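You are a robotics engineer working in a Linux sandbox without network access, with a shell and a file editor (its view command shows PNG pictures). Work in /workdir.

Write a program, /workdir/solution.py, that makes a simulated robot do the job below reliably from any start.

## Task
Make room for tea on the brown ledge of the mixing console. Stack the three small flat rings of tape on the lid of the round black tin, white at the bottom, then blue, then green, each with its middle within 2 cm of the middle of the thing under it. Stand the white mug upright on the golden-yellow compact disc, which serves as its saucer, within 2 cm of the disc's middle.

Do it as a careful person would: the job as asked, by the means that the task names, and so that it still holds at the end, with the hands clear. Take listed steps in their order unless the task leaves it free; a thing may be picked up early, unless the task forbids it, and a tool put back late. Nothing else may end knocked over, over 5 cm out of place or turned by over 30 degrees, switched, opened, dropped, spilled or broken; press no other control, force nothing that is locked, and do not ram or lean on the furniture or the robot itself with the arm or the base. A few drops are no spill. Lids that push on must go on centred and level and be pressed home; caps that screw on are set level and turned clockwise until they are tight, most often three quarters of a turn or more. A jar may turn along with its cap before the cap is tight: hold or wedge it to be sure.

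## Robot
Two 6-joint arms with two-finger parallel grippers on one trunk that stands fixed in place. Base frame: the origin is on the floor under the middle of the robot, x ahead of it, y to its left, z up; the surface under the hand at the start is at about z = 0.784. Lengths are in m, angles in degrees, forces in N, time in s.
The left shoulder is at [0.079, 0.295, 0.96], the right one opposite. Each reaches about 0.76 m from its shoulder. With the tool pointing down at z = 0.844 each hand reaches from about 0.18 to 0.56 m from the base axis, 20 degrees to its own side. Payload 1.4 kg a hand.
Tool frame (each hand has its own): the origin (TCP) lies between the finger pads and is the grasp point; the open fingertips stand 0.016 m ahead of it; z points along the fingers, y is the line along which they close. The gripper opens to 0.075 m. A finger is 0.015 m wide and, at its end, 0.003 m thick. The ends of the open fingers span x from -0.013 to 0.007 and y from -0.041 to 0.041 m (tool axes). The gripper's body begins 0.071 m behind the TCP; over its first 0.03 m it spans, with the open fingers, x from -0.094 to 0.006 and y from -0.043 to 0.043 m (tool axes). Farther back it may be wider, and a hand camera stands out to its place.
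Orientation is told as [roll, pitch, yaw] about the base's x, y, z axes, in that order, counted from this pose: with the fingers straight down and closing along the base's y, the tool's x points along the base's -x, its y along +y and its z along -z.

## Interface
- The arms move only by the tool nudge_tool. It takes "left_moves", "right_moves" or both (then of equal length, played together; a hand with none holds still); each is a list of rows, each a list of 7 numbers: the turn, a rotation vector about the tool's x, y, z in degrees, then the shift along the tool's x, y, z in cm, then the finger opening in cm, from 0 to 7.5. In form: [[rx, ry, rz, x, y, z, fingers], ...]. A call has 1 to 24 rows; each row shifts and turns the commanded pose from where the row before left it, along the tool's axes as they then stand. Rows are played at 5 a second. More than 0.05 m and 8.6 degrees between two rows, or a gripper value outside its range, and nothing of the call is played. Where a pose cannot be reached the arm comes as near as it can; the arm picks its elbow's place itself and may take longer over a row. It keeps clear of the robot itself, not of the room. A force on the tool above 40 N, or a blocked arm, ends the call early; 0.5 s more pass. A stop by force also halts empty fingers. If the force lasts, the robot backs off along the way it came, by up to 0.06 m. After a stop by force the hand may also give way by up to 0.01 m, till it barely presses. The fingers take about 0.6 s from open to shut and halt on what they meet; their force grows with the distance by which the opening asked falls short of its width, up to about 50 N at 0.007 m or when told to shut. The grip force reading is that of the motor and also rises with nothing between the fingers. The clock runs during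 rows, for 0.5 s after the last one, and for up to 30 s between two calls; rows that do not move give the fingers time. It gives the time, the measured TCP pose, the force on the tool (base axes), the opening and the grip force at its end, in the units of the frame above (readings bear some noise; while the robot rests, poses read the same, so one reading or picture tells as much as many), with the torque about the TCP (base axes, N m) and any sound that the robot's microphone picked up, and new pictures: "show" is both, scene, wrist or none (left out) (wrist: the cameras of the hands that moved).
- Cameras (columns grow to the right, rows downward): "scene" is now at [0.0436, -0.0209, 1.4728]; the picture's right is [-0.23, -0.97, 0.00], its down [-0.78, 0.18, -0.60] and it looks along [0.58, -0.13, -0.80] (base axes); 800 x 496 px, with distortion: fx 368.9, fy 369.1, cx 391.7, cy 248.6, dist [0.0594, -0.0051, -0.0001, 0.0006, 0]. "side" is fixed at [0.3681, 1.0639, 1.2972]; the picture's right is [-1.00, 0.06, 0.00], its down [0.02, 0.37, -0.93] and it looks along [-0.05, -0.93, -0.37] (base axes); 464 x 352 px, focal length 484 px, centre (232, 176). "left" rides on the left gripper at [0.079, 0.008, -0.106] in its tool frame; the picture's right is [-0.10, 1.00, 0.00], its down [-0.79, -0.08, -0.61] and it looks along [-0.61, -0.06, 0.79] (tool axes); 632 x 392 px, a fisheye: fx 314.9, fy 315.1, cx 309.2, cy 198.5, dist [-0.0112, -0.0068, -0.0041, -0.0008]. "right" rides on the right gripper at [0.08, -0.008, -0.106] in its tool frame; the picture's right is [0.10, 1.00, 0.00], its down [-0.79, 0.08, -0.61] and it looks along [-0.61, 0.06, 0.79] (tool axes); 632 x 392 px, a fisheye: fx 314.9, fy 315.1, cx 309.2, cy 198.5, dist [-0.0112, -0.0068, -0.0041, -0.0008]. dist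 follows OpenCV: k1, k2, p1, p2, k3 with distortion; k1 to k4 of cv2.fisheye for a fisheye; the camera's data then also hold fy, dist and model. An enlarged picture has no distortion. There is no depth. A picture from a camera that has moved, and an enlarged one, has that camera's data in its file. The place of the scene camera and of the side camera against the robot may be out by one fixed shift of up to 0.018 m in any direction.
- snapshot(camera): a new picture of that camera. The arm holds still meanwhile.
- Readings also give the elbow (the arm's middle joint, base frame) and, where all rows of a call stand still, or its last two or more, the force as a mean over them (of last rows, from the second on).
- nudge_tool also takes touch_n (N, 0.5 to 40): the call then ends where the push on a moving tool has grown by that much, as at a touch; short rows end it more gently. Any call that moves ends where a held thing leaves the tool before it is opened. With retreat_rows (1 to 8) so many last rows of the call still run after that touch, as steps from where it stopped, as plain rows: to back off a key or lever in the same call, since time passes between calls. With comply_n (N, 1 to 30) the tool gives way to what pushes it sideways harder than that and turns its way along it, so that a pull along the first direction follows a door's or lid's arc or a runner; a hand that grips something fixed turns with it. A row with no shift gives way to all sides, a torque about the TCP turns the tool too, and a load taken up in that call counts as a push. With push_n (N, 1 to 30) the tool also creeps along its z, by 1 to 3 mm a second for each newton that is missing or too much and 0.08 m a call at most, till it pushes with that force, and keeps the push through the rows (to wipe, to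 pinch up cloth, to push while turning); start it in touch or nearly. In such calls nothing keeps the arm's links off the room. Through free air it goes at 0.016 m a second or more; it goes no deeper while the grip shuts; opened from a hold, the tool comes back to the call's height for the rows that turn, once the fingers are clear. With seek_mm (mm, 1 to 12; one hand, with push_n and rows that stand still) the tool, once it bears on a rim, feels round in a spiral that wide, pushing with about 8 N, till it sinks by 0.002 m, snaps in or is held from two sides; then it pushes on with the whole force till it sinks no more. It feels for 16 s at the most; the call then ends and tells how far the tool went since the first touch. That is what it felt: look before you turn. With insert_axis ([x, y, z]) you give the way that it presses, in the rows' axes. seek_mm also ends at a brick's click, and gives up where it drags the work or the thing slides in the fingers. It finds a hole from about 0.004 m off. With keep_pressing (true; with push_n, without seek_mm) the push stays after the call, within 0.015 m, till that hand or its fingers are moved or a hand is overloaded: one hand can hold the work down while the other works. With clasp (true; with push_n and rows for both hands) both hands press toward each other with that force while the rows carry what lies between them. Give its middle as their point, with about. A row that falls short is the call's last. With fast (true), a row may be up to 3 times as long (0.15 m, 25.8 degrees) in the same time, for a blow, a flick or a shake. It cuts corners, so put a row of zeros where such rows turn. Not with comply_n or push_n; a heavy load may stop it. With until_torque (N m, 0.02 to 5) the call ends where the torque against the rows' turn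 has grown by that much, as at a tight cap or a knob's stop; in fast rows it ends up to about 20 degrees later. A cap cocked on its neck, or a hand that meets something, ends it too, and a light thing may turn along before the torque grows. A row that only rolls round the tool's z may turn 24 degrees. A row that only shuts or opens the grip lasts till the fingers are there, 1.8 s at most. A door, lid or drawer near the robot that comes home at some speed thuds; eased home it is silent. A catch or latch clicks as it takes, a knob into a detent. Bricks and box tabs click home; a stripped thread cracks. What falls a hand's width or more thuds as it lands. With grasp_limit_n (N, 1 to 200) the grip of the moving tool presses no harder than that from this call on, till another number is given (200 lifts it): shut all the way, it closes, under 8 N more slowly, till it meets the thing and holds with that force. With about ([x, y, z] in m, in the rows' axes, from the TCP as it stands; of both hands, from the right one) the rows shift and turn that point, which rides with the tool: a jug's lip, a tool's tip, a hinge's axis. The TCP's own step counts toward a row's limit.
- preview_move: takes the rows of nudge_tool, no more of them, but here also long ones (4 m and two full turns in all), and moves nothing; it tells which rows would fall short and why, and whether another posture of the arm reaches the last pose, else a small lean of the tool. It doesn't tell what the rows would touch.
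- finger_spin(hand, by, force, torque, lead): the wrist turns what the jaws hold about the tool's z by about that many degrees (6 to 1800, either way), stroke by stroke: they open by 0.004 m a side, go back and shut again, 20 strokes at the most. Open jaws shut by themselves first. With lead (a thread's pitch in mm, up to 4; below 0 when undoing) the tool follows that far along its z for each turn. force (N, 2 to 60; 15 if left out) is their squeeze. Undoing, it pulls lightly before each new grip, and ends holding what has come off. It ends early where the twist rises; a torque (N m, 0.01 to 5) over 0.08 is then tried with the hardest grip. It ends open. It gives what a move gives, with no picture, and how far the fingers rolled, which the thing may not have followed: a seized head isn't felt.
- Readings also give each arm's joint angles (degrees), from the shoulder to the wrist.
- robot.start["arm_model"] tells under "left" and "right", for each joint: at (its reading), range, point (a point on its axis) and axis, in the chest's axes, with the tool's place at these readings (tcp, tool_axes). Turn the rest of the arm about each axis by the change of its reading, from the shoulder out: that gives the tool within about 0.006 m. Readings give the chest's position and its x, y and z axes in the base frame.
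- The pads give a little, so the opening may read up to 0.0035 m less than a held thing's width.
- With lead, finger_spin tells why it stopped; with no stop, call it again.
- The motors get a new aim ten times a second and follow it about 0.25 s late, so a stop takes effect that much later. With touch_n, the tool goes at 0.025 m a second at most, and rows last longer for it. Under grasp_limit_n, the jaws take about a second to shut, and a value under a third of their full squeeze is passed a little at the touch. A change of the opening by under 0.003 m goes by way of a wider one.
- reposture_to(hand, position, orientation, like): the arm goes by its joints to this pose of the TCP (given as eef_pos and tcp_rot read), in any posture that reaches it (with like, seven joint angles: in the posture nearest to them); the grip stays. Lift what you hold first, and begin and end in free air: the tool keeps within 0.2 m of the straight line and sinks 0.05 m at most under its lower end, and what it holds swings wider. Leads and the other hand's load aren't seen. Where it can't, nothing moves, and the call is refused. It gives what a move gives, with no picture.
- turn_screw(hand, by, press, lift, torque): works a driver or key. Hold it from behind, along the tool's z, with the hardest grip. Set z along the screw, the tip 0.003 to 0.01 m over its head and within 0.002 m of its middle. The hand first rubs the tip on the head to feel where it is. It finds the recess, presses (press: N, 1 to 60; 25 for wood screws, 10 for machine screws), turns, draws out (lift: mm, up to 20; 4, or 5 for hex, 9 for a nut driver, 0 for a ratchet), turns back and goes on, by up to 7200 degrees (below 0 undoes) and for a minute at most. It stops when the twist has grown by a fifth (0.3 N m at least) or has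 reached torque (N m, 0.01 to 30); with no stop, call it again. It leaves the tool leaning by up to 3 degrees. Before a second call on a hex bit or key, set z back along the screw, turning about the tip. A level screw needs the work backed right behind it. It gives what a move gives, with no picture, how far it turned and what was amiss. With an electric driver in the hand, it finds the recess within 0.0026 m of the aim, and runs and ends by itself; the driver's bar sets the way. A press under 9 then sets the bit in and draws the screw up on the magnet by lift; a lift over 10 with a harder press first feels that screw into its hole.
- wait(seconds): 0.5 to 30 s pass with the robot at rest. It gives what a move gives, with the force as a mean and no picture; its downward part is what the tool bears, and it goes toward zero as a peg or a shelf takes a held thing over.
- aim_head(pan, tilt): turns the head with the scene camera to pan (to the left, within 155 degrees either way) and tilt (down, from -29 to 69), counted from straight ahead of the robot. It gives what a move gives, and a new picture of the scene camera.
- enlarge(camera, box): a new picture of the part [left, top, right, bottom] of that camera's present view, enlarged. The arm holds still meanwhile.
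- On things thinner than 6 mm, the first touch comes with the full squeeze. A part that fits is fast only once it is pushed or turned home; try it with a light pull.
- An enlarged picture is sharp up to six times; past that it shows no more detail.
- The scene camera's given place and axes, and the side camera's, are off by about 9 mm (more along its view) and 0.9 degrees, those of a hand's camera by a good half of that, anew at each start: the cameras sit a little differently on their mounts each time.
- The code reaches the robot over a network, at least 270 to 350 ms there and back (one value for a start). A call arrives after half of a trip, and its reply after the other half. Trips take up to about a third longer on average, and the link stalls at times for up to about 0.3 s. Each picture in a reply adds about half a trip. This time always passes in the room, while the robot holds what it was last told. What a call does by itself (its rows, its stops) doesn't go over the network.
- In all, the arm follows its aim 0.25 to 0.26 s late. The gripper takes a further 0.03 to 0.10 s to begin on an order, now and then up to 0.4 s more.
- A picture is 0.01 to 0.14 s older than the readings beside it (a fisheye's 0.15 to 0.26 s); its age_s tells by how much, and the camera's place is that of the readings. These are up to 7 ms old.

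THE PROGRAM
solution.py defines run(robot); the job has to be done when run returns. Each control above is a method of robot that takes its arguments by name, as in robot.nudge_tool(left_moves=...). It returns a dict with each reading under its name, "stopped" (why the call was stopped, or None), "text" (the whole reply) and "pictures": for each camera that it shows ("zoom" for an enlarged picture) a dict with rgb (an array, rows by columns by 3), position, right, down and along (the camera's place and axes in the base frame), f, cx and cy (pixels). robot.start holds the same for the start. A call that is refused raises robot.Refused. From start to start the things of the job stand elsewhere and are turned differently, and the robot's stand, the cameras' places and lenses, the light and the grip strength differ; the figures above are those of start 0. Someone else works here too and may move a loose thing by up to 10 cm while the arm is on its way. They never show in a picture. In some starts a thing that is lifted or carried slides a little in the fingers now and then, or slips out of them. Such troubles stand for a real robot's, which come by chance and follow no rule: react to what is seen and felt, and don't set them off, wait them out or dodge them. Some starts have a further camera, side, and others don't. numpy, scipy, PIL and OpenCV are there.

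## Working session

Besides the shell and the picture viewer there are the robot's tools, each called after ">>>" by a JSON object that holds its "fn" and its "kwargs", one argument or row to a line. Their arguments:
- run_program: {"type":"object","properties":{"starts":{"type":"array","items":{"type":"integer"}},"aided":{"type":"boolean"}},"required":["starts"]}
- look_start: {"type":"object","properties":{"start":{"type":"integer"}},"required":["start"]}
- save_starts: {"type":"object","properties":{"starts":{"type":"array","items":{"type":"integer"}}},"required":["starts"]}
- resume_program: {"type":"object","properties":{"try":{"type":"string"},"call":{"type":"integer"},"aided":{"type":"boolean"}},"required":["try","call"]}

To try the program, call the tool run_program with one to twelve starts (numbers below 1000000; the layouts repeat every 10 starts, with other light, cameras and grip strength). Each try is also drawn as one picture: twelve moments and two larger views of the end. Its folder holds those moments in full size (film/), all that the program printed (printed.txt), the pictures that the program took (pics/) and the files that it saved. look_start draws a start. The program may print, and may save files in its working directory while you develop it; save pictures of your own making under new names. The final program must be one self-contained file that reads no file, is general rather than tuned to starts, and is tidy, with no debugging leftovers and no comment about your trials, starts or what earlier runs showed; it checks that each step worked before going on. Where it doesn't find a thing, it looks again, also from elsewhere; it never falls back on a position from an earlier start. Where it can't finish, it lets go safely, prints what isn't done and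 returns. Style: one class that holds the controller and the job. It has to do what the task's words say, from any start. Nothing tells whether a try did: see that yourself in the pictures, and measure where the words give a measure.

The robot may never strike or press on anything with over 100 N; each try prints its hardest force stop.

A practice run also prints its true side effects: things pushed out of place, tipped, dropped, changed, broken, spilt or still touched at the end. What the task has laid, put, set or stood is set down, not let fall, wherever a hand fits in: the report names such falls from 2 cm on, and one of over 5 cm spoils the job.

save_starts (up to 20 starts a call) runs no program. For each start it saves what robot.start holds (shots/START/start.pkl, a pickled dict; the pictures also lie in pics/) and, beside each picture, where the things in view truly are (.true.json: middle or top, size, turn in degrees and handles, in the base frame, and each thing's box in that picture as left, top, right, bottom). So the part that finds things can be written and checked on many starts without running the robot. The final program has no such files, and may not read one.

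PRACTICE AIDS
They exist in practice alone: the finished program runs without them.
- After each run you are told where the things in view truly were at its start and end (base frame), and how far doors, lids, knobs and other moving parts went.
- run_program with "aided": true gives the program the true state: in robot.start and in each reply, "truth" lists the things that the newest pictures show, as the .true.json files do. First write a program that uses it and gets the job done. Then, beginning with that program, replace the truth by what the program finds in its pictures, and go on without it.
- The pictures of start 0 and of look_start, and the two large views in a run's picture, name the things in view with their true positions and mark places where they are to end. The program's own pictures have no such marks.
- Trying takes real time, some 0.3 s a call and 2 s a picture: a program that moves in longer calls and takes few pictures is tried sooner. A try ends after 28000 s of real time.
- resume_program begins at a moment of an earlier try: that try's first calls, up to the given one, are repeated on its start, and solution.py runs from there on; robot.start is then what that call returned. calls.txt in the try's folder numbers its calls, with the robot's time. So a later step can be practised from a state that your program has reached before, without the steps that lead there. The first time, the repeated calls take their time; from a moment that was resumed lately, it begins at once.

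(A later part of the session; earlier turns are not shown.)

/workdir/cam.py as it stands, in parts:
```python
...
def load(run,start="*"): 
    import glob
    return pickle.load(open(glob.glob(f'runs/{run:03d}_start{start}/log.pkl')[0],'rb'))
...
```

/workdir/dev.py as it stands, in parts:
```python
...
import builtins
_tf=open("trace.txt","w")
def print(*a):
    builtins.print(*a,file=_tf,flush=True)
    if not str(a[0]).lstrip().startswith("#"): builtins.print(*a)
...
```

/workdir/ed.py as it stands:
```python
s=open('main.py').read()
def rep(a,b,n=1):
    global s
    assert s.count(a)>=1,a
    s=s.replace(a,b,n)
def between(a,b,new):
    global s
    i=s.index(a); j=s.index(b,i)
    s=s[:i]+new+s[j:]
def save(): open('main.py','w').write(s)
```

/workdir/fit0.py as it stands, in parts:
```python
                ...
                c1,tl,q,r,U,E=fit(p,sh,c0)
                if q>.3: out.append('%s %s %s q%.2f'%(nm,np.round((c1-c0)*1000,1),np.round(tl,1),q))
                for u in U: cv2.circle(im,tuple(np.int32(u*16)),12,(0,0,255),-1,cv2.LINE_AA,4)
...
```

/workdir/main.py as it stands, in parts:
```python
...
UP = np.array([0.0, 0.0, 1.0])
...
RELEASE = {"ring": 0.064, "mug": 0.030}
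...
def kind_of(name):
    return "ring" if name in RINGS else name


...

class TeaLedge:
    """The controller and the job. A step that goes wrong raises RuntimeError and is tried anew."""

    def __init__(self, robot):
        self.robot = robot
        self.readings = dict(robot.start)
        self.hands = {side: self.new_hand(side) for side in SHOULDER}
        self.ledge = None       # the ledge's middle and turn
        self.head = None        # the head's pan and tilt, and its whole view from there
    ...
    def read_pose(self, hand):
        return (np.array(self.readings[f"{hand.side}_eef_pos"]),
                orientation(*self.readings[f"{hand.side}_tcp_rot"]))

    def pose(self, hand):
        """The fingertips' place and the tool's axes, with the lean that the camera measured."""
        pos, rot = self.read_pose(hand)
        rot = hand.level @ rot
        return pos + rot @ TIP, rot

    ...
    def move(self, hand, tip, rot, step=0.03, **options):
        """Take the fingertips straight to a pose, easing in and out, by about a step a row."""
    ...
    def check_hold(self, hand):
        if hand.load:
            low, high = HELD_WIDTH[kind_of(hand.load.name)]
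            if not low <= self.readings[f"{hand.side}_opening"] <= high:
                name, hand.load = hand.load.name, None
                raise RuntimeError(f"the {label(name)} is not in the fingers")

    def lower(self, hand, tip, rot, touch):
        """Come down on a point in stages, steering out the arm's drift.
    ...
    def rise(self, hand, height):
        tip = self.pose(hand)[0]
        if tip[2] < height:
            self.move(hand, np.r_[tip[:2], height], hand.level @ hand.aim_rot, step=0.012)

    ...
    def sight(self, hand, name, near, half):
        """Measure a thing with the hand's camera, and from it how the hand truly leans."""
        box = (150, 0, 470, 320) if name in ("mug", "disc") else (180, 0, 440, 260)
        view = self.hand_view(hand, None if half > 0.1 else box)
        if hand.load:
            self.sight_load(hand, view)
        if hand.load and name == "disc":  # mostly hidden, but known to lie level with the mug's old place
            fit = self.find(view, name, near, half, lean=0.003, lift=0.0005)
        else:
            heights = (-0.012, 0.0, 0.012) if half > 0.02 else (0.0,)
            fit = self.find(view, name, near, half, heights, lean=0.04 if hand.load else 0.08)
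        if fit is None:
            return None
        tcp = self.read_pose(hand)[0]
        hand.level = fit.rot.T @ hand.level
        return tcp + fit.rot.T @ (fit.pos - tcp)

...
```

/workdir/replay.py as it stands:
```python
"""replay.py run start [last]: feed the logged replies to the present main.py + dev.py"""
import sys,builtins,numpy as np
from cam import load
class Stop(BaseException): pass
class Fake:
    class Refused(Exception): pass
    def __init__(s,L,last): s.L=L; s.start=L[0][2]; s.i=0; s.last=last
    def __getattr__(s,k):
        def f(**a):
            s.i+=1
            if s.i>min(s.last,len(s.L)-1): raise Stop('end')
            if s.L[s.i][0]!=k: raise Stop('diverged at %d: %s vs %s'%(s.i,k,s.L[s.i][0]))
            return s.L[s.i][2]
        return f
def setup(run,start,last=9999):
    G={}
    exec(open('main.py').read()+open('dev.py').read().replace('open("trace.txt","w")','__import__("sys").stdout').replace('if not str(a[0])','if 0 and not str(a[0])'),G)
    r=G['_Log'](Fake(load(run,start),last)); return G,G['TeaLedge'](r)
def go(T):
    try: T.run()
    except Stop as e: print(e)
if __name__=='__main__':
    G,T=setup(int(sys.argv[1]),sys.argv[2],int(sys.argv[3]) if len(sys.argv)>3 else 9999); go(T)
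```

```bash
cd /workdir && cat > /tmp/t_disc.py <<'EOF'
import sys,io,contextlib,numpy as np
sys.path.insert(0,'/workdir')
import replay
src=open('main.py').read()
run,start=7,sys.argv[1]
# replay with the old program, but refit each disc picture with several priors
G={}
old=open('main_v3.py').read()
exec(old+open('dev.py').read().replace('open("trace.txt","w")','__import__("sys").stdout'),G)
G['print']=lambda *a:None
N={}; exec(src,N); new=N['TeaLedge'].__new__(N['TeaLedge'])
C=G['TeaLedge']; of=C.find
st={}
def find(s,view,name,near,half,*a,**k):
    h=[h for h in s.hands.values() if h.load]
    if name=='disc' and h and h[0].load.name=='mug' and np.max(half)<0.05:
        h=h[0]; z=s.places['disc'][2]+h.shift[2]; tip=s.pose(h)[0]; tcp=s.read_pose(h)[0]
        out='#%d '%s.robot.r.i
        for lean,lift in ((0.003,0.0005),(0.02,0.001),(0.04,0.001),(0.04,0.002)):
            f=new.find(view,name,np.r_[near[:2],z],half,lean=lean,lift=lift)
            out+=' | '+('NONE' if f is None else '%s %s q%.2f'%(((tcp+f.rot.T@(f.pos-tcp)-tip)*1000).round(),np.degrees(G['turn_of'](f.rot))[:2].round(1),f.quality))
        print(out)
    return of(s,view,name,near,half,*a,**k)
C.find=find
T=C(G['_Log'](replay.Fake(replay.load(run,start),9999))); replay.go(T)
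EOF
(for s in 10 15 ; do echo == $s; python /tmp/t_disc.py $s; done > /tmp/a.txt & for s in 14 17 2; do echo == $s; python /tmp/t_disc.py $s; done > /tmp/b.txt; wait); cat /tmp/a.txt /tmp/b.txt
```

```text
== 10
#100  | [ 24. -47. -80.] [0. 0.] q0.67 | [ 25. -48. -80.] [0.7 0.7] q0.65 | [ 26. -48. -79.] [0.6 1.2] q0.69 | [ 27. -47. -81.] [-0.   1.6] q0.74
#102  | [ 16. -42. -81.] [0. 0.] q0.55 | [ 16. -43. -81.] [0.5 0.1] q0.67 | [ 16. -44. -81.] [ 0.8 -0.1] q0.66 | [ 16. -43. -82.] [ 0.1 -0.5] q0.67
#106  | [  2. -44. -70.] [-0.  0.] q0.58 | [  2. -45. -70.] [0.4 0.6] q0.63 | [  4. -46. -69.] [0.8 2.1] q0.64 | NONE
#111  | [ 22. -46. -81.] [0. 0.] q0.55 | [ 22. -47. -81.] [0.7 0.2] q0.61 | [ 22. -47. -80.] [1.  0.1] q0.61 | [ 24. -45. -82.] [-0.2  1. ] q0.63
#113  | [ 15. -44. -80.] [-0. -0.] q0.48 | [ 16. -45. -80.] [0.9 0.4] q0.60 | [ 16. -45. -80.] [0.7 0.6] q0.61 | [ 18. -43. -83.] [-0.2  0.8] q0.63
#117  | [ -0. -45. -70.] [ 0. -0.] q0.66 | [  0. -46. -70.] [0.7 0.6] q0.77 | [ -1. -51. -68.] [2.8 0.8] q0.70 | NONE
#122  | NONE | NONE | NONE | NONE
#124  | [ 10. -46. -74.] [0. 0.] q0.60 | [ 11. -47. -74.] [0.7 0.6] q0.74 | [ 11. -48. -74.] [0.9 1. ] q0.74 | NONE
#130  | [ -8. -47. -70.] [0. 0.] q0.70 | [ -9. -48. -70.] [0.4 0.1] q0.59 | [ -9. -49. -69.] [ 0.8 -0. ] q0.69 | NONE
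#132  | [ -5. -45. -71.] [0. 0.] q0.74 | [ -4. -45. -71.] [0.1 0.4] q0.79 | [ -3. -45. -71.] [-0.   0.8] q0.82 | NONE
#138  | [ -7. -48. -70.] [-0.  0.] q0.67 | [ -7. -48. -70.] [0.3 0.5] q0.75 | [ -5. -50. -69.] [1.1 1.9] q0.76 | NONE
#140  | [ -7. -47. -71.] [-0.  0.] q0.57 | [ -7. -47. -71.] [0.4 0.6] q0.66 | [ -4. -47. -71.] [0.2 2.2] q0.74 | NONE
#168  | [ 34. -48. -82.] [0. 0.] q0.58 | [ 34. -49. -82.] [0.4 0.1] q0.65 | [ 34. -49. -82.] [ 0.6 -0. ] q0.62 | [ 34. -49. -82.] [ 0.6 -0. ] q0.62
#170  | [ 30. -44. -84.] [-0. -0.] q0.60 | [ 29. -43. -84.] [-0.8 -0.1] q0.69 | [ 30. -43. -85.] [-1.1  0. ] q0.70 | [ 30. -43. -85.] [-1.1 -0. ] q0.70
#174  | [ 19. -45. -68.] [0. 0.] q0.70 | [ 19. -46. -68.] [0.5 0.1] q0.70 | [ 18. -46. -68.] [ 1.  -0.5] q0.72 | [ 19. -43. -72.] [-0.9 -0.6] q0.73
#176  | [ 25. -40. -73.] [ 0. -0.] q0.65 | [ 25. -41. -74.] [ 0.5 -0.1] q0.70 | [ 25. -41. -74.] [ 0.6 -0.2] q0.70 | [ 25. -41. -74.] [ 0.5 -0.1] q0.68
#179  | [ 20. -44. -67.] [0. 0.] q0.61 | [ 20. -45. -67.] [ 0.3 -0. ] q0.60 | [ 21. -45. -67.] [0.5 0. ] q0.62 | [ 21. -45. -68.] [0.2 0.1] q0.69
#181  | [ 27. -45. -74.] [-0.  0.] q0.61 | [ 28. -45. -75.] [-0.1  0.6] q0.70 | [ 28. -44. -75.] [-0.3  0.9] q0.72 | [ 27. -45. -76.] [ 0.  -0.2] q0.67
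#184  | [ 24. -45. -68.] [-0. -0.] q0.66 | [ 24. -45. -68.] [0.4 0.1] q0.70 | [ 25. -44. -68.] [0.1 0.6] q0.67 | [ 26. -43. -70.] [-1.2  1.4] q0.77
#208  | [ 32. -48. -85.] [0. 0.] q0.54 | [ 34. -48. -84.] [0.3 0.5] q0.65 | [ 34. -48. -84.] [0.1 0.9] q0.66 | [ 34. -48. -84.] [0.1 0.9] q0.65
#210  | [ 22. -43. -85.] [ 0. -0.] q0.63 | [ 22. -44. -85.] [ 0.7 -0.5] q0.69 | [ 22. -45. -85.] [ 1.1 -0.9] q0.68 | [ 22. -44. -86.] [ 0.6 -0.6] q0.69
#214  | [ 19. -43. -70.] [-0. -0.] q0.63 | [ 19. -43. -71.] [ 0.4 -0.4] q0.70 | [ 19. -44. -70.] [ 1.2 -0.2] q0.62 | [ 20. -43. -72.] [0.4 0.4] q0.73
#216  | [ 26. -40. -80.] [-0. -0.] q0.65 | [ 26. -41. -81.] [ 0.3 -0.1] q0.61 | [ 26. -37. -82.] [-1.3 -0.5] q0.60 | [ 27. -40. -82.] [-0.1  0.1] q0.62
#220  | [ 19. -43. -70.] [ 0. -0.] q0.62 | [ 19. -43. -71.] [ 0.1 -0.1] q0.62 | [ 19. -43. -71.] [0.4 0. ] q0.62 | [ 20. -43. -72.] [-0.1  0.5] q0.70
#222  | [ 22. -42. -80.] [-0. -0.] q0.69 | [ 22. -42. -81.] [0.1 0. ] q0.69 | [ 25. -40. -81.] [-0.3  1. ] q0.64 | [ 22. -40. -83.] [-0.5 -0.5] q0.68
#226  | [ 13. -44. -71.] [0. 0.] q0.69 | [ 13. -44. -71.] [0.3 0.4] q0.73 | [ 14. -44. -71.] [0.2 0.9] q0.73 | [ 14. -44. -72.] [0.2 0.6] q0.74
== 15
#101  | [ 20. -51. -83.] [-0.  0.] q0.59 | [ 20. -50. -83.] [-0.3  0.5] q0.58 | [ 22. -51. -82.] [-0.2  2.1] q0.63 | [ 23. -50. -83.] [-0.4  2.5] q0.65
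#103  | [ 16. -46. -87.] [ 0. -0.] q0.52 | [ 16. -46. -88.] [-0.2 -0.2] q0.56 | [ 16. -46. -88.] [-0.2 -0.4] q0.58 | [ 18. -45. -90.] [-0.8  0.6] q0.63
#107  | [  4. -45. -76.] [ 0. -0.] q0.44 | [  4. -45. -76.] [ 0.1 -0.2] q0.54 | [  3. -45. -76.] [-0.1 -0.6] q0.53 | [  5. -44. -79.] [-1.1  0.3] q0.66
== 14
#118  | [ 24. -61. -80.] [-0.  0.] q0.40 | [ 22. -59. -81.] [-0.9 -0.9] q0.52 | [ 21. -58. -83.] [-2.3 -2. ] q0.63 | [ 20. -58. -83.] [-2.1 -2. ] q0.64
#120  | [ 13. -46. -86.] [-0.  0.] q0.59 | [ 13. -44. -86.] [-1.3  0.1] q0.60 | [ 14. -43. -87.] [-2.   0.7] q0.64 | [ 14. -43. -87.] [-2.   0.8] q0.64
#124  | [ -1. -42. -70.] [0. 0.] q0.50 | [  0. -42. -70.] [-0.2  0.5] q0.53 | [  2. -41. -71.] [-0.9  1.9] q0.55 | [  2. -41. -71.] [-0.8  1.4] q0.58
== 17
#97  | [ 21. -54. -84.] [-0. -0.] q0.56 | [ 22. -52. -84.] [-0.8 -0. ] q0.60 | [ 23. -51. -85.] [-1.2  0.5] q0.59 | [ 23. -51. -85.] [-1.2  0.5] q0.59
#99  | [ 11. -47. -80.] [ 0. -0.] q0.57 | [ 11. -49. -81.] [ 0.6 -0.1] q0.65 | [ 10. -49. -80.] [ 1.1 -0.5] q0.67 | [ 11. -49. -81.] [0.6 0. ] q0.69
#105  | [ -5. -47. -70.] [ 0. -0.] q0.52 | [ -5. -48. -70.] [0.7 0.1] q0.55 | [ -5. -51. -69.] [2.4 1.1] q0.63 | [ -5. -50. -70.] [2.2 0.5] q0.61
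#107  | [  6. -47. -79.] [ 0. -0.] q0.60 | [  6. -48. -79.] [ 0.2 -0.1] q0.61 | [  6. -48. -79.] [ 0.3 -0.2] q0.62 | [  6. -48. -79.] [ 0.3 -0.1] q0.64
#110  | [  4. -48. -71.] [0. 0.] q0.69 | [  4. -48. -71.] [0.2 0. ] q0.70 | [  4. -48. -71.] [ 0.3 -0. ] q0.70 | [  4. -48. -72.] [ 0.2 -0. ] q0.69
== 2
#108  | [ 29. -47. -78.] [0. 0.] q0.55 | [ 30. -47. -78.] [0.1 0.3] q0.60 | [ 30. -47. -78.] [-0.1  1.1] q0.62 | [ 31. -47. -79.] [-0.3  1.3] q0.64
#110  | [ 16. -40. -78.] [-0.  0.] q0.60 | [ 17. -40. -79.] [-0.5  0.8] q0.65 | [ 18. -43. -78.] [1.4 0.7] q0.61 | [ 18. -42. -79.] [0.8 0.7] q0.62
#114  | [  5. -39. -68.] [0. 0.] q0.55 | [  6. -39. -69.] [-0.6  0.5] q0.60 | [  7. -38. -69.] [-1.2  1.2] q0.63 | [  6. -38. -70.] [-1.2  1.1] q0.64
```

```bash
cd /workdir && cat > /tmp/e2.py <<'EOF'
from ed import *
rep("lean=0.003, lift=0.0005)","lean=0.02, lift=0.001)")
save()
EOF
PYTHONPATH=. python /tmp/e2.py
cat > faults.py <<'EOF'

# ======== fault injection (development only) ========
import os
def _inject(T, faults):
    done=set()
    def once(f):
        if f in faults and f not in done:
            done.add(f); print('INJECT',f); return True
    def drop(self,hand):
        k=f"{hand.side}_moves"
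        w=RELEASE[kind_of(hand.load.name)]*100
        self.readings.update(self.robot.nudge_tool(**{k:[[0,0,0,0,0,0,w]]*2+[[0,0,0,0,0,0,0]]*3}))
        self.check_hold(hand)
    oroute=T.route
    def route(self,hand,tip,rot):
        poses=oroute(self,hand,tip,rot); n=hand.load.name
        for share in (0,30,60,80,90):
            if once('slip_%s_%d'%(n,share)):
                self.rise(hand,poses[0][0][2]); a=self.pose(hand)[0]
                self.move(hand,a+(poses[-1][0]-a)*share/100,poses[-1][1] if share>50 else self.pose(hand)[1],step=0.016)
                drop(self,hand)
        return poses
    T.route=route
    oplace=T.place
    def place(self,base,grip):
        n=grip.hand.load.name
        for tag,d in (('a',(0.03,0.07,0)),('b',(-0.02,-0.08,0))):
            if base!='spot' and once('moved_%s_%s'%(n,tag)):
                self.places[base]=self.places[base]+d
        return oplace(self,base,grip)
    T.place=place
    obear=T.bear_on
    def bear(self,hand,base,rot):
        n=hand.load.name
        if once('fail_'+n): raise RuntimeError('injected')
        r=obear(self,hand,base,rot)
        if r and once('off_'+n):
            t,R=self.pose(hand); self.move(hand,t+0.012*UP,R); self.move(hand,t+[0.004,0.016,0.012],R); self.lower(hand,t+[0.004,0.016,0],R,touch=True)
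        return r
    T.bear_on=bear
    ohead=T.head_view; cnt=[0]
    def head(self,*a):
        v=ohead(self,*a); cnt[0]+=1
        if 'blind' in faults and cnt[0] in (1,2,6,7): print('INJECT blind'); return None
        return v
    T.head_view=head
    onext=T.next_step
    def nxt(self):
        s=onext(self)
        if s and s[0]=='white' and once('order'): return 'green','tin'
        return s
    T.next_step=nxt
_run=run
def run(robot):
    print('cwd',os.getcwd())
    p=robot.start['left_eef_pos']
    _inject(TeaLedge,PICK(robot))
    _run(robot)
EOF
ls shots | head -30; python - <<'EOF'
import pickle,glob
for s in range(0,20):
    try:
        d=pickle.load(open(f'/workdir/shots/{s}/start.pkl','rb')); print(s,d['left_eef_pos'],d['head pan, tilt'] if 'head pan, tilt' in d else list(d))
    except Exception as e: print(s,e)
EOF
```

```text
0
1
10
11
12
13
14
15
16
17
18
19
2
3
4
5
6
7
8
9
0 [0.3253, 0.2219, 1.0022] [-13.1, 53.5]
1 [0.2909, 0.4142, 0.967] [-28.9, 64.9]
2 [0.2514, 0.4785, 1.0314] [-15.0, 52.2]
3 [0.2635, 0.4646, 0.9715] [-14.8, 59.6]
4 [0.2596, 0.4681, 0.9706] [-7.8, 64.9]
5 [0.2795, 0.4373, 1.011] [-11.5, 53.4]
6 [0.2366, 0.4921, 1.0296] [-14.3, 63.6]
7 [0.268, 0.4588, 0.9716] [11.9, 68.2]
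8 [0.2409, 0.4914, 0.9712] [0.7, 56.8]
9 [0.3259, 0.2245, 0.9718] [-11.9, 51.6]
10 [0.3426, 0.1964, 0.9725] [-4.4, 52.7]
11 [0.293, 0.4155, 1.0016] [-22.6, 56.1]
12 [0.2512, 0.4776, 1.0018] [-3.4, 66.1]
13 [0.2631, 0.4658, 0.9716] [18.5, 59.8]
14 [0.2593, 0.4676, 0.9708] [9.8, 65.7]
15 [0.279, 0.4371, 0.9707] [3.7, 48.4]
16 [0.2369, 0.4943, 0.9715] [19.7, 65.0]
17 [0.2658, 0.4557, 1.0144] [-14.7, 55.9]
18 [0.2401, 0.4901, 0.9714] [10.6, 63.7]
19 [0.2435, 0.4894, 0.9716] [-13.7, 67.9]
```

```bash
cd /workdir && cat > pick.py <<'EOF'
def PICK(robot):
    return {-13.1:['slip_white_60','slip_blue_90','slip_mug_60'],
     -28.9:['moved_white_a','moved_green_b','moved_mug_a'],
     -7.8:['off_blue','off_mug','order'],
     -11.5:['blind','fail_blue','fail_mug'],
     -14.3:['slip_white_90','slip_green_80','slip_mug_90'],
     -3.4:['slip_blue_0','slip_mug_0','moved_mug_b','off_white']}.get(robot.start['head pan, tilt'][0],[])
EOF
cat main.py dev.py faults.py pick.py > solution.py && python -c "import ast;ast.parse(open('solution.py').read())"
```

```text
(no output)
```

>>> {"fn": "run_program", "kwargs": {
  "starts": [0,1,4,5,6,12],
  "aided": true
}}

```text
start 0: the program ran to its end; ended at 698 s after 350 calls; force stops 0; side effects: none; picture: runs/008_start0/film.png
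truly, at the start (base frame, m): splicing tape middle [0.471, 0.234, 0.789], turned -42.0 degrees; drum damper tin middle [0.475, 0.13, 0.801], turned -90.0 degrees; splicing tape middle [0.366, 0.209, 0.789], turned 131.0 degrees; splicing tape middle [0.405, 0.031, 0.789], turned -65.0 degrees; mug middle [0.513, -0.013, 0.834], turned -90.0 degrees; blank disc middle [0.407, -0.187, 0.787], turned 31.0 degrees; shift button middle [0.36, 0.334, 0.789], slid to -0.0 (shut 0.0, open 0.002); trackpad middle [0.432, 0.422, 0.79], turned -91.0 degrees; volume controller cut button middle [0.591, 0.289, 0.828], slid to -0.0 (shut 0.0, open 0.002); talkback button middle [0.578, 0.332, 0.796], slid to -0.0 (shut 0.0, open 0.002); volume controller trim knob middle [0.631, 0.289, 0.841], turned to 162.0 degrees (shut 0.0, open 270.0); volume controller middle [0.624, 0.289, 0.818], turned -90.0 degrees; mono button middle [0.559, 0.39, 0.792], slid to -0.0 (shut 0.0, open 0.002); number pad key middle [0.386, 0.512, 0.791], slid to -0.0 (shut 0.0, open 0.002); number pad key middle [0.405, 0.512, 0.791], slid to -0.0 (shut 0.0, open 0.002); number pad key middle [0.424, 0.512, 0.791], slid to -0.0 (shut 0.0, open 0.002)
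truly, at the end (base frame, m): splicing tape middle [0.474, 0.123, 0.819], turned -22.0 degrees; drum damper tin middle [0.47, 0.124, 0.801], turned -93.0 degrees; splicing tape middle [0.447, 0.147, 0.823], turned 111.0 degrees; splicing tape middle [0.405, 0.031, 0.789], turned -65.0 degrees; mug middle [0.513, -0.013, 0.834], turned -90.0 degrees; blank disc middle [0.407, -0.187, 0.787], turned 31.0 degrees; shift button middle [0.36, 0.334, 0.789], slid to -0.0 (shut 0.0, open 0.002); number pad key middle [0.386, 0.512, 0.791], slid to -0.0 (shut 0.0, open 0.002); number pad key middle [0.386, 0.53, 0.791], slid to -0.0 (shut 0.0, open 0.002); number pad key middle [0.405, 0.512, 0.791], slid to -0.0 (shut 0.0, open 0.002); number pad key middle [0.386, 0.549, 0.791], slid to -0.0 (shut 0.0, open 0.002); number pad key middle [0.405, 0.53, 0.791], slid to -0.0 (shut 0.0, open 0.002); number pad key middle [0.386, 0.568, 0.791], slid to -0.0 (shut 0.0, open 0.002); trackpad middle [0.432, 0.422, 0.79], turned -91.0 degrees; number pad key middle [0.405, 0.549, 0.791], slid to -0.0 (shut 0.0, open 0.002); number pad key middle [0.424, 0.512, 0.791], slid to -0.0 (shut 0.0, open 0.002)
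truly, parts that move: shift button slides from 0 (shut) to 2 (open) mm: -0 at the start, -0 to -0 on the way, -0 at the end; volume controller cut button slides from 0 (shut) to 2 (open) mm: -0 at the start, -0 to -0 on the way, -0 at the end; talkback button slides from 0 (shut) to 2 (open) mm: -0 at the start, -0 to -0 on the way, -0 at the end; volume controller trim knob turns from 0 (shut) to 270 (open) degrees: 162 at the start, 162 to 162 on the way, 162 at the end; mono button slides from 0 (shut) to 2 (open) mm: -0 at the start, -0 to -0 on the way, -0 at the end; number pad key slides from 0 (shut) to 2 (open) mm: -0 at the start, -0 to -0 on the way, -0 at the end; dim button slides from 0 (shut) to 2 (open) mm: -0 at the start, -0 to -0 on the way, -0 at the end; loop button slides from 0 (shut) to 2 (open) mm: -0 at the start, -0 to -0 on the way, -0 at the end
cwd /workdir/runs/008_start0
INJECT slip_white_60
Trouble: the white ring is not in the fingers.
INJECT slip_blue_90
Trouble: the blue ring is not in the fingers.
Trouble: the fingers do not get round the blue ring.
Trouble: the fingers do not get round the blue ring.
Trouble: the blue ring is no longer where it was.
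Trouble: the fingers do not get round the blue ring.
Trouble: the blue ring is no longer where it was.
Trouble: the fingers do not get round the blue ring.
Trouble: the blue ring is no longer where it was.
Trouble: the blue ring is no longer where it was.
Trouble: the fingers do not get round the blue ring.
Trouble: the blue ring is no longer where it was.
Trouble: the blue ring is no longer where it was.
Trouble: the fingers do not get round the blue ring.
Trouble: the blue ring is no longer where it was.
Not done: the stack of rings is unfinished at the blue ring, and the mug does not stand on the disc.

start 1: the program ran to its end; ended at 302 s after 148 calls; force stops 0; side effects: none; picture: runs/008_start1/film.png
truly, at the start (base frame, m): splicing tape middle [0.395, 0.127, 0.789], turned 119.0 degrees; drum damper tin middle [0.424, -0.079, 0.801], turned 90.0 degrees; splicing tape middle [0.349, 0.031, 0.789], turned 19.0 degrees; splicing tape middle [0.317, -0.094, 0.789], turned 11.0 degrees; mug middle [0.433, -0.198, 0.833], turned -90.0 degrees; blank disc middle [0.39, -0.309, 0.787], turned -90.0 degrees; number pad key middle [0.336, 0.412, 0.791], slid to -0.0 (shut 0.0, open 0.002); number pad key middle [0.336, 0.43, 0.791], slid to -0.0 (shut 0.0, open 0.002); number pad key middle [0.336, 0.449, 0.791], slid to -0.0 (shut 0.0, open 0.002); number pad key middle [0.355, 0.412, 0.791], slid to -0.0 (shut 0.0, open 0.002); number pad key middle [0.355, 0.43, 0.791], slid to -0.0 (shut 0.0, open 0.002); number pad key middle [0.336, 0.468, 0.791], slid to -0.0 (shut 0.0, open 0.002); number pad key middle [0.355, 0.449, 0.791], slid to -0.0 (shut 0.0, open 0.002); number pad key middle [0.374, 0.412, 0.791], slid to -0.0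 (shut 0.0, open 0.002); number pad key middle [0.374, 0.43, 0.791], slid to -0.0 (shut 0.0, open 0.002); number pad key middle [0.355, 0.468, 0.791], slid to -0.0 (shut 0.0, open 0.002)
truly, at the end (base frame, m): splicing tape middle [0.423, -0.078, 0.819], turned 79.0 degrees; drum damper tin middle [0.424, -0.079, 0.801], turned 90.0 degrees; splicing tape middle [0.425, -0.081, 0.826], turned 6.0 degrees; splicing tape middle [0.425, -0.079, 0.833], turned -2.0 degrees; mug middle [0.39, -0.316, 0.835], turned -91.0 degrees; blank disc middle [0.39, -0.309, 0.787], turned -90.0 degrees; number pad key middle [0.336, 0.43, 0.791], slid to -0.0 (shut 0.0, open 0.002); number pad key middle [0.336, 0.412, 0.791], slid to -0.0 (shut 0.0, open 0.002); number pad key middle [0.336, 0.449, 0.791], slid to -0.0 (shut 0.0, open 0.002); number pad key middle [0.336, 0.468, 0.791], slid to -0.0 (shut 0.0, open 0.002); number pad key middle [0.355, 0.43, 0.791], slid to -0.0 (shut 0.0, open 0.002); number pad key middle [0.355, 0.412, 0.791], slid to -0.0 (shut 0.0, open 0.002); east key middle [0.336, 0.494, 0.791], slid to -0.0 (shut 0.0, open 0.002); number pad key middle [0.355, 0.449, 0.791], slid to -0.0 (shut 0.0, open 0.002); number pad key middle [0.355, 0.468, 0.791], slid to -0.0 (shut 0.0, open 0.002); south key middle [0.336, 0.513, 0.791], slid to -0.0 (shut 0.0, open 0.002)
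truly, parts that move: number pad key slides from 0 (shut) to 2 (open) mm: -0 at the start, -0 to -0 on the way, -0 at the end; east key slides from 0 (shut) to 2 (open) mm: -0 at the start, -0 to -0 on the way, -0 at the end; south key slides from 0 (shut) to 2 (open) mm: -0 at the start, -0 to -0 on the way, -0 at the end; shift button slides from 0 (shut) to 2 (open) mm: -0 at the start, -0 to -0 on the way, -0 at the end; volume controller cut button slides from 0 (shut) to 2 (open) mm: -0 at the start, -0 to -0 on the way, -0 at the end; talkback button slides from 0 (shut) to 2 (open) mm: -0 at the start, -0 to -0 on the way, -0 at the end; mono button slides from 0 (shut) to 2 (open) mm: -0 at the start, -0 to -0 on the way, -0 at the end; volume controller trim knob turns from 0 (shut) to 270 (open) degrees: 162 at the start, 162 to 162 on the way, 162 at the end
cwd /workdir/runs/008_start1
Trouble: things round the white ring may have been moved.
INJECT moved_white_a
INJECT moved_green_b
Trouble: the right hand cannot set the green ring on the tin.
INJECT moved_mug_a
Done: the rings are stacked on the tin and the mug stands on the disc.

start 4: the program ran to its end; ended at 495 s after 242 calls; force stops 0; side effects: none; picture: runs/008_start4/film.png
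truly, at the start (base frame, m): splicing tape middle [0.424, 0.228, 0.789], turned -179.0 degrees; drum damper tin middle [0.427, 0.03, 0.801], turned 90.0 degrees; splicing tape middle [0.355, 0.141, 0.789], turned 22.0 degrees; splicing tape middle [0.333, 0.023, 0.789], turned -5.0 degrees; mug middle [0.42, -0.118, 0.833], turned -90.0 degrees; blank disc middle [0.379, -0.263, 0.787], turned -168.0 degrees; number pad key middle [0.336, 0.462, 0.791], slid to -0.0 (shut 0.0, open 0.002); number pad key middle [0.336, 0.48, 0.791], slid to -0.0 (shut 0.0, open 0.002); number pad key middle [0.336, 0.499, 0.791], slid to -0.0 (shut 0.0, open 0.002); number pad key middle [0.336, 0.518, 0.791], slid to -0.0 (shut 0.0, open 0.002); number pad key middle [0.355, 0.462, 0.791], slid to -0.0 (shut 0.0, open 0.002); number pad key middle [0.355, 0.48, 0.791], slid to -0.0 (shut 0.0, open 0.002); number pad key middle [0.355, 0.499, 0.791], slid to -0.0 (shut 0.0, open 0.002); number pad key middle [0.355, 0.518, 0.791], slid to -0.0 (shut 0.0, open 0.002); east key middle [0.336, 0.544, 0.791], slid to -0.0 (shut 0.0, open 0.002); number pad key middle [0.374, 0.462, 0.791], slid to -0.0 (shut 0.0, open 0.002)
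truly, at the end (base frame, m): splicing tape middle [0.43, 0.03, 0.819], turned 155.0 degrees; drum damper tin middle [0.428, 0.03, 0.801], turned 91.0 degrees; splicing tape middle [0.431, 0.028, 0.826], turned 13.0 degrees; splicing tape middle [0.432, 0.028, 0.833], turned 8.0 degrees; mug middle [0.381, -0.271, 0.835], turned -81.0 degrees; blank disc middle [0.377, -0.263, 0.787], turned -169.0 degrees; number pad key middle [0.336, 0.462, 0.791], slid to -0.0 (shut 0.0, open 0.002); number pad key middle [0.336, 0.48, 0.791], slid to -0.0 (shut 0.0, open 0.002); number pad key middle [0.336, 0.499, 0.791], slid to -0.0 (shut 0.0, open 0.002); number pad key middle [0.355, 0.462, 0.791], slid to -0.0 (shut 0.0, open 0.002); number pad key middle [0.336, 0.518, 0.791], slid to -0.0 (shut 0.0, open 0.002); number pad key middle [0.355, 0.48, 0.791], slid to -0.0 (shut 0.0, open 0.002); number pad key middle [0.355, 0.499, 0.791], slid to -0.0 (shut 0.0, open 0.002); number pad key middle [0.374, 0.462, 0.791], slid to -0.0 (shut 0.0, open 0.002); number pad key middle [0.355, 0.518, 0.791], slid to -0.0 (shut 0.0, open 0.002); east key middle [0.336, 0.544, 0.791], slid to -0.0 (shut 0.0, open 0.002)
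truly, parts that move: number pad key slides from 0 (shut) to 2 (open) mm: -0 at the start, -0 to -0 on the way, -0 at the end; east key slides from 0 (shut) to 2 (open) mm: -0 at the start, -0 to -0 on the way, -0 at the end; shift button slides from 0 (shut) to 2 (open) mm: -0 at the start, -0 to -0 on the way, -0 at the end; equaliser presence a gain knob turns from 0 (shut) to 270 (open) degrees: 135 at the start, 135 to 135 on the way, 135 at the end; equaliser air a gain knob turns from 0 (shut) to 270 (open) degrees: 135 at the start, 135 to 135 on the way, 135 at the end; equaliser in button slides from 0 (shut) to 2 (open) mm: -0 at the start, -0 to -0 on the way, -0 at the end; equaliser mid a gain knob turns from 0 (shut) to 270 (open) degrees: 135 at the start, 135 to 135 on the way, 135 at the end; volume controller cut button slides from 0 (shut) to 2 (open) mm: -0 at the start, -0 to -0 on the way, -0 at the end
cwd /workdir/runs/008_start4
INJECT order
Trouble: the white ring is no longer where it was.
INJECT off_blue
Trouble: things round the green ring may have been moved.
INJECT off_mug
Done: the rings are stacked on the tin and the mug stands on the disc.

start 5: the program ran to its end; ended at 1194 s after 613 calls; force stops 0; side effects: none; picture: runs/008_start5/film.png
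truly, at the start (base frame, m): splicing tape middle [0.489, 0.135, 0.789], turned -58.0 degrees; drum damper tin middle [0.428, -0.011, 0.801], turned -85.0 degrees; splicing tape middle [0.371, 0.109, 0.789], turned 82.0 degrees; splicing tape middle [0.398, -0.129, 0.789], turned -70.0 degrees; mug middle [0.521, -0.182, 0.835], turned -90.0 degrees; blank disc middle [0.44, -0.241, 0.787], turned -90.0 degrees; number pad key middle [0.386, 0.462, 0.791], slid to -0.0 (shut 0.0, open 0.002); number pad key middle [0.386, 0.48, 0.791], slid to -0.0 (shut 0.0, open 0.002); number pad key middle [0.386, 0.499, 0.791], slid to -0.0 (shut 0.0, open 0.002); number pad key middle [0.405, 0.462, 0.791], slid to -0.0 (shut 0.0, open 0.002); number pad key middle [0.405, 0.48, 0.791], slid to -0.0 (shut 0.0, open 0.002); number pad key middle [0.386, 0.518, 0.791], slid to -0.0 (shut 0.0, open 0.002); number pad key middle [0.405, 0.499, 0.791], slid to -0.0 (shut 0.0, open 0.002); number pad key middle [0.424, 0.462, 0.791], slid to -0.0 (shut 0.0, open 0.002); number pad key middle [0.405, 0.518, 0.791], slid to -0.0 (shut 0.0, open 0.002); number pad key middle [0.424, 0.48, 0.791], slid to -0.0 (shut 0.0, open 0.002)
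truly, at the end (base frame, m): splicing tape middle [0.43, -0.012, 0.819], turned -77.0 degrees; drum damper tin middle [0.428, -0.011, 0.801], turned -85.0 degrees; splicing tape middle [0.428, -0.011, 0.826], turned 53.0 degrees; splicing tape middle [0.43, -0.012, 0.833], turned -79.0 degrees; mug middle [0.521, -0.182, 0.835], turned -90.0 degrees; blank disc middle [0.44, -0.241, 0.787], turned -90.0 degrees; number pad key middle [0.386, 0.462, 0.791], slid to -0.0 (shut 0.0, open 0.002); number pad key middle [0.386, 0.48, 0.791], slid to -0.0 (shut 0.0, open 0.002); number pad key middle [0.386, 0.499, 0.791], slid to -0.0 (shut 0.0, open 0.002); number pad key middle [0.386, 0.518, 0.791], slid to -0.0 (shut 0.0, open 0.002); number pad key middle [0.405, 0.462, 0.791], slid to -0.0 (shut 0.0, open 0.002); number pad key middle [0.405, 0.48, 0.791], slid to -0.0 (shut 0.0, open 0.002); number pad key middle [0.405, 0.499, 0.791], slid to -0.0 (shut 0.0, open 0.002); east key middle [0.386, 0.544, 0.791], slid to -0.0 (shut 0.0, open 0.002); number pad key middle [0.405, 0.518, 0.791], slid to -0.0 (shut 0.0, open 0.002); number pad key middle [0.424, 0.462, 0.791], slid to -0.0 (shut 0.0, open 0.002)
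truly, parts that move: number pad key slides from 0 (shut) to 2 (open) mm: -0 at the start, -0 to -0 on the way, -0 at the end; east key slides from 0 (shut) to 2 (open) mm: -0 at the start, -0 to -0 on the way, -0 at the end; shift button slides from 0 (shut) to 2 (open) mm: -0 at the start, -0 to -0 on the way, -0 at the end; volume controller cut button slides from 0 (shut) to 2 (open) mm: -0 at the start, -0 to -0 on the way, -0 at the end; talkback button slides from 0 (shut) to 2 (open) mm: -0 at the start, -0 to -0 on the way, -0 at the end; volume controller trim knob turns from 0 (shut) to 270 (open) degrees: 162 at the start, 162 to 162 on the way, 162 at the end; equaliser mid a gain knob turns from 0 (shut) to 270 (open) degrees: 135 at the start, 135 to 135 on the way, 135 at the end; equaliser bass a gain knob turns from 0 (shut) to 270 (open) degrees: 135 at the start, 135 to 135 on the way, 135 at the end
cwd /workdir/runs/008_start5
INJECT blind
INJECT blind
INJECT fail_blue
Trouble: injected.
INJECT blind
INJECT blind
Trouble: the fingers do not get round the green ring.
Trouble: the fingers do not get round the green ring.
Trouble: the fingers do not get round the green ring.
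Trouble: the fingers do not get round the green ring.
Trouble: the fingers do not get round the green ring.
Trouble: the fingers do not get round the green ring.
Trouble: the fingers do not get round the green ring.
Trouble: the fingers do not get round the green ring.
Trouble: the fingers do not get round the green ring.
Trouble: the fingers do not get round the green ring.
Trouble: the fingers do not get round the green ring.
Trouble: the fingers do not get round the green ring.
Not done: the stack of rings is unfinished at the green ring, and the mug does not stand on the disc.

start 6: the program ran to its end; ended at 332 s after 160 calls; force stops 0; side effects: none; picture: runs/008_start6/film.png
truly, at the start (base frame, m): splicing tape middle [0.461, 0.235, 0.789], turned -158.0 degrees; drum damper tin middle [0.455, 0.095, 0.802], turned -90.0 degrees; splicing tape middle [0.327, 0.191, 0.789], turned -123.0 degrees; splicing tape middle [0.332, 0.052, 0.789], turned -127.0 degrees; mug middle [0.329, -0.075, 0.833], turned -90.0 degrees; blank disc middle [0.421, -0.155, 0.787], turned -90.0 degrees; number pad key middle [0.336, 0.512, 0.791], slid to -0.0 (shut 0.0, open 0.002); number pad key middle [0.336, 0.53, 0.791], slid to -0.0 (shut 0.0, open 0.002); number pad key middle [0.336, 0.549, 0.791], slid to -0.0 (shut 0.0, open 0.002); number pad key middle [0.355, 0.512, 0.791], slid to -0.0 (shut 0.0, open 0.002); number pad key middle [0.355, 0.53, 0.791], slid to -0.0 (shut 0.0, open 0.002); number pad key middle [0.336, 0.568, 0.791], slid to -0.0 (shut 0.0, open 0.002); number pad key middle [0.355, 0.549, 0.791], slid to -0.0 (shut 0.0, open 0.002); number pad key middle [0.374, 0.512, 0.791], slid to -0.0 (shut 0.0, open 0.002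); number pad key middle [0.374, 0.53, 0.791], slid to -0.0 (shut 0.0, open 0.002); number pad key middle [0.355, 0.568, 0.791], slid to -0.0 (shut 0.0, open 0.002)
truly, at the end (base frame, m): splicing tape middle [0.455, 0.095, 0.821], turned -180.0 degrees; drum damper tin middle [0.456, 0.096, 0.802], turned -90.0 degrees; splicing tape middle [0.456, 0.096, 0.828], turned -130.0 degrees; splicing tape middle [0.454, 0.098, 0.835], turned -48.0 degrees; mug middle [0.428, -0.165, 0.835], turned -92.0 degrees; blank disc middle [0.43, -0.156, 0.787], turned -88.0 degrees; shift button middle [0.31, 0.334, 0.789], slid to -0.0 (shut 0.0, open 0.002); number pad key middle [0.336, 0.512, 0.791], slid to -0.0 (shut 0.0, open 0.002); number pad key middle [0.336, 0.53, 0.791], slid to -0.0 (shut 0.0, open 0.002); number pad key middle [0.355, 0.512, 0.791], slid to -0.0 (shut 0.0, open 0.002); trackpad middle [0.382, 0.422, 0.79], turned -91.0 degrees; number pad key middle [0.336, 0.549, 0.791], slid to -0.0 (shut 0.0, open 0.002); number pad key middle [0.355, 0.53, 0.791], slid to -0.0 (shut 0.0, open 0.002); number pad key middle [0.374, 0.512, 0.791], slid to -0.0 (shut 0.0, open 0.002); number pad key middle [0.336, 0.568, 0.791], slid to -0.0 (shut 0.0, open 0.002); number pad key middle [0.355, 0.549, 0.791], slid to -0.0 (shut 0.0, open 0.002)
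truly, parts that move: number pad key slides from 0 (shut) to 2 (open) mm: -0 at the start, -0 to -0 on the way, -0 at the end; shift button slides from 0 (shut) to 2 (open) mm: -0 at the start, -0 to -0 on the way, -0 at the end; volume controller cut button slides from 0 (shut) to 2 (open) mm: -0 at the start, -0 to -0 on the way, -0 at the end; talkback button slides from 0 (shut) to 2 (open) mm: -0 at the start, -0 to -0 on the way, -0 at the end; volume controller trim knob turns from 0 (shut) to 270 (open) degrees: 162 at the start, 162 to 162 on the way, 162 at the end; mono button slides from 0 (shut) to 2 (open) mm: -0 at the start, -0 to -0 on the way, -0 at the end; dim button slides from 0 (shut) to 2 (open) mm: -0 at the start, -0 to -0 on the way, -0 at the end; loop button slides from 0 (shut) to 2 (open) mm: -0 at the start, -0 to -0 on the way, -0 at the end
cwd /workdir/runs/008_start6
INJECT slip_white_90
Trouble: the white ring is not in the fingers.
INJECT slip_green_80
Trouble: the green ring is not in the fingers.
Trouble: things round the mug may have been moved.
INJECT slip_mug_90
Done: the rings are stacked on the tin and the mug stands on the disc.

start 12: the program ran to its end; ended at 343 s after 165 calls; force stops 0; side effects: none; picture: runs/008_start12/film.png
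truly, at the start (base frame, m): splicing tape middle [0.465, 0.193, 0.789], turned 70.0 degrees; drum damper tin middle [0.475, 0.097, 0.801], turned -90.0 degrees; splicing tape middle [0.373, 0.151, 0.789], turned -72.0 degrees; splicing tape middle [0.39, -0.028, 0.789], turned 147.0 degrees; mug middle [0.515, -0.029, 0.834], turned -90.0 degrees; blank disc middle [0.401, -0.208, 0.787], turned 28.0 degrees; number pad key middle [0.386, 0.48, 0.791], slid to -0.0 (shut 0.0, open 0.002); number pad key middle [0.386, 0.462, 0.791], slid to -0.0 (shut 0.0, open 0.002); number pad key middle [0.386, 0.499, 0.791], slid to -0.0 (shut 0.0, open 0.002); number pad key middle [0.386, 0.518, 0.791], slid to -0.0 (shut 0.0, open 0.002); east key middle [0.386, 0.544, 0.791], slid to -0.0 (shut 0.0, open 0.002); number pad key middle [0.405, 0.48, 0.791], slid to -0.0 (shut 0.0, open 0.002); number pad key middle [0.405, 0.462, 0.791], slid to -0.0 (shut 0.0, open 0.002); number pad key middle [0.405, 0.499, 0.791], slid to -0.0 (shut 0.0, open 0.002); number pad key middle [0.405, 0.518, 0.791], slid to -0.0 (shut 0.0, open 0.002); south key middle [0.386, 0.563, 0.791], slid to -0.0 (shut 0.0, open 0.002)
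truly, at the end (base frame, m): splicing tape middle [0.477, 0.098, 0.819], turned 74.0 degrees; drum damper tin middle [0.475, 0.097, 0.801], turned -90.0 degrees; splicing tape middle [0.48, 0.096, 0.826], turned -93.0 degrees; splicing tape middle [0.473, 0.099, 0.833], turned -175.0 degrees; mug middle [0.393, -0.256, 0.835], turned -130.0 degrees; blank disc middle [0.399, -0.251, 0.787], turned 29.0 degrees; number pad key middle [0.386, 0.462, 0.791], slid to -0.0 (shut 0.0, open 0.002); number pad key middle [0.386, 0.48, 0.791], slid to -0.0 (shut 0.0, open 0.002); number pad key middle [0.386, 0.499, 0.791], slid to -0.0 (shut 0.0, open 0.002); number pad key middle [0.386, 0.518, 0.791], slid to -0.0 (shut 0.0, open 0.002); number pad key middle [0.405, 0.462, 0.791], slid to -0.0 (shut 0.0, open 0.002); number pad key middle [0.405, 0.48, 0.791], slid to -0.0 (shut 0.0, open 0.002); number pad key middle [0.405, 0.499, 0.791], slid to -0.0 (shut 0.0, open 0.002); east key middle [0.386, 0.544, 0.791], slid to -0.0 (shut 0.0, open 0.002); shift button middle [0.36, 0.284, 0.789], slid to -0.0 (shut 0.0, open 0.002); number pad key middle [0.405, 0.518, 0.791], slid to -0.0 (shut 0.0, open 0.002)
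truly, parts that move: number pad key slides from 0 (shut) to 2 (open) mm: -0 at the start, -0 to -0 on the way, -0 at the end; east key slides from 0 (shut) to 2 (open) mm: -0 at the start, -0 to -0 on the way, -0 at the end; south key slides from 0 (shut) to 2 (open) mm: -0 at the start, -0 to -0 on the way, -0 at the end; shift button slides from 0 (shut) to 2 (open) mm: -0 at the start, -0 to -0 on the way, -0 at the end; volume controller cut button slides from 0 (shut) to 2 (open) mm: -0 at the start, -0 to -0 on the way, -0 at the end; talkback button slides from 0 (shut) to 2 (open) mm: -0 at the start, -0 to -0 on the way, -0 at the end; mono button slides from 0 (shut) to 2 (open) mm: -0 at the start, -0 to -0 on the way, -0 at the end; volume controller trim knob turns from 0 (shut) to 270 (open) degrees: 162 at the start, 162 to 162 on the way, 162 at the end
cwd /workdir/runs/008_start12
INJECT off_white
INJECT slip_blue_0
Trouble: the blue ring is not in the fingers.
INJECT moved_mug_b
INJECT slip_mug_0
Done: the rings are stacked on the tin and the mug stands on the disc.
```

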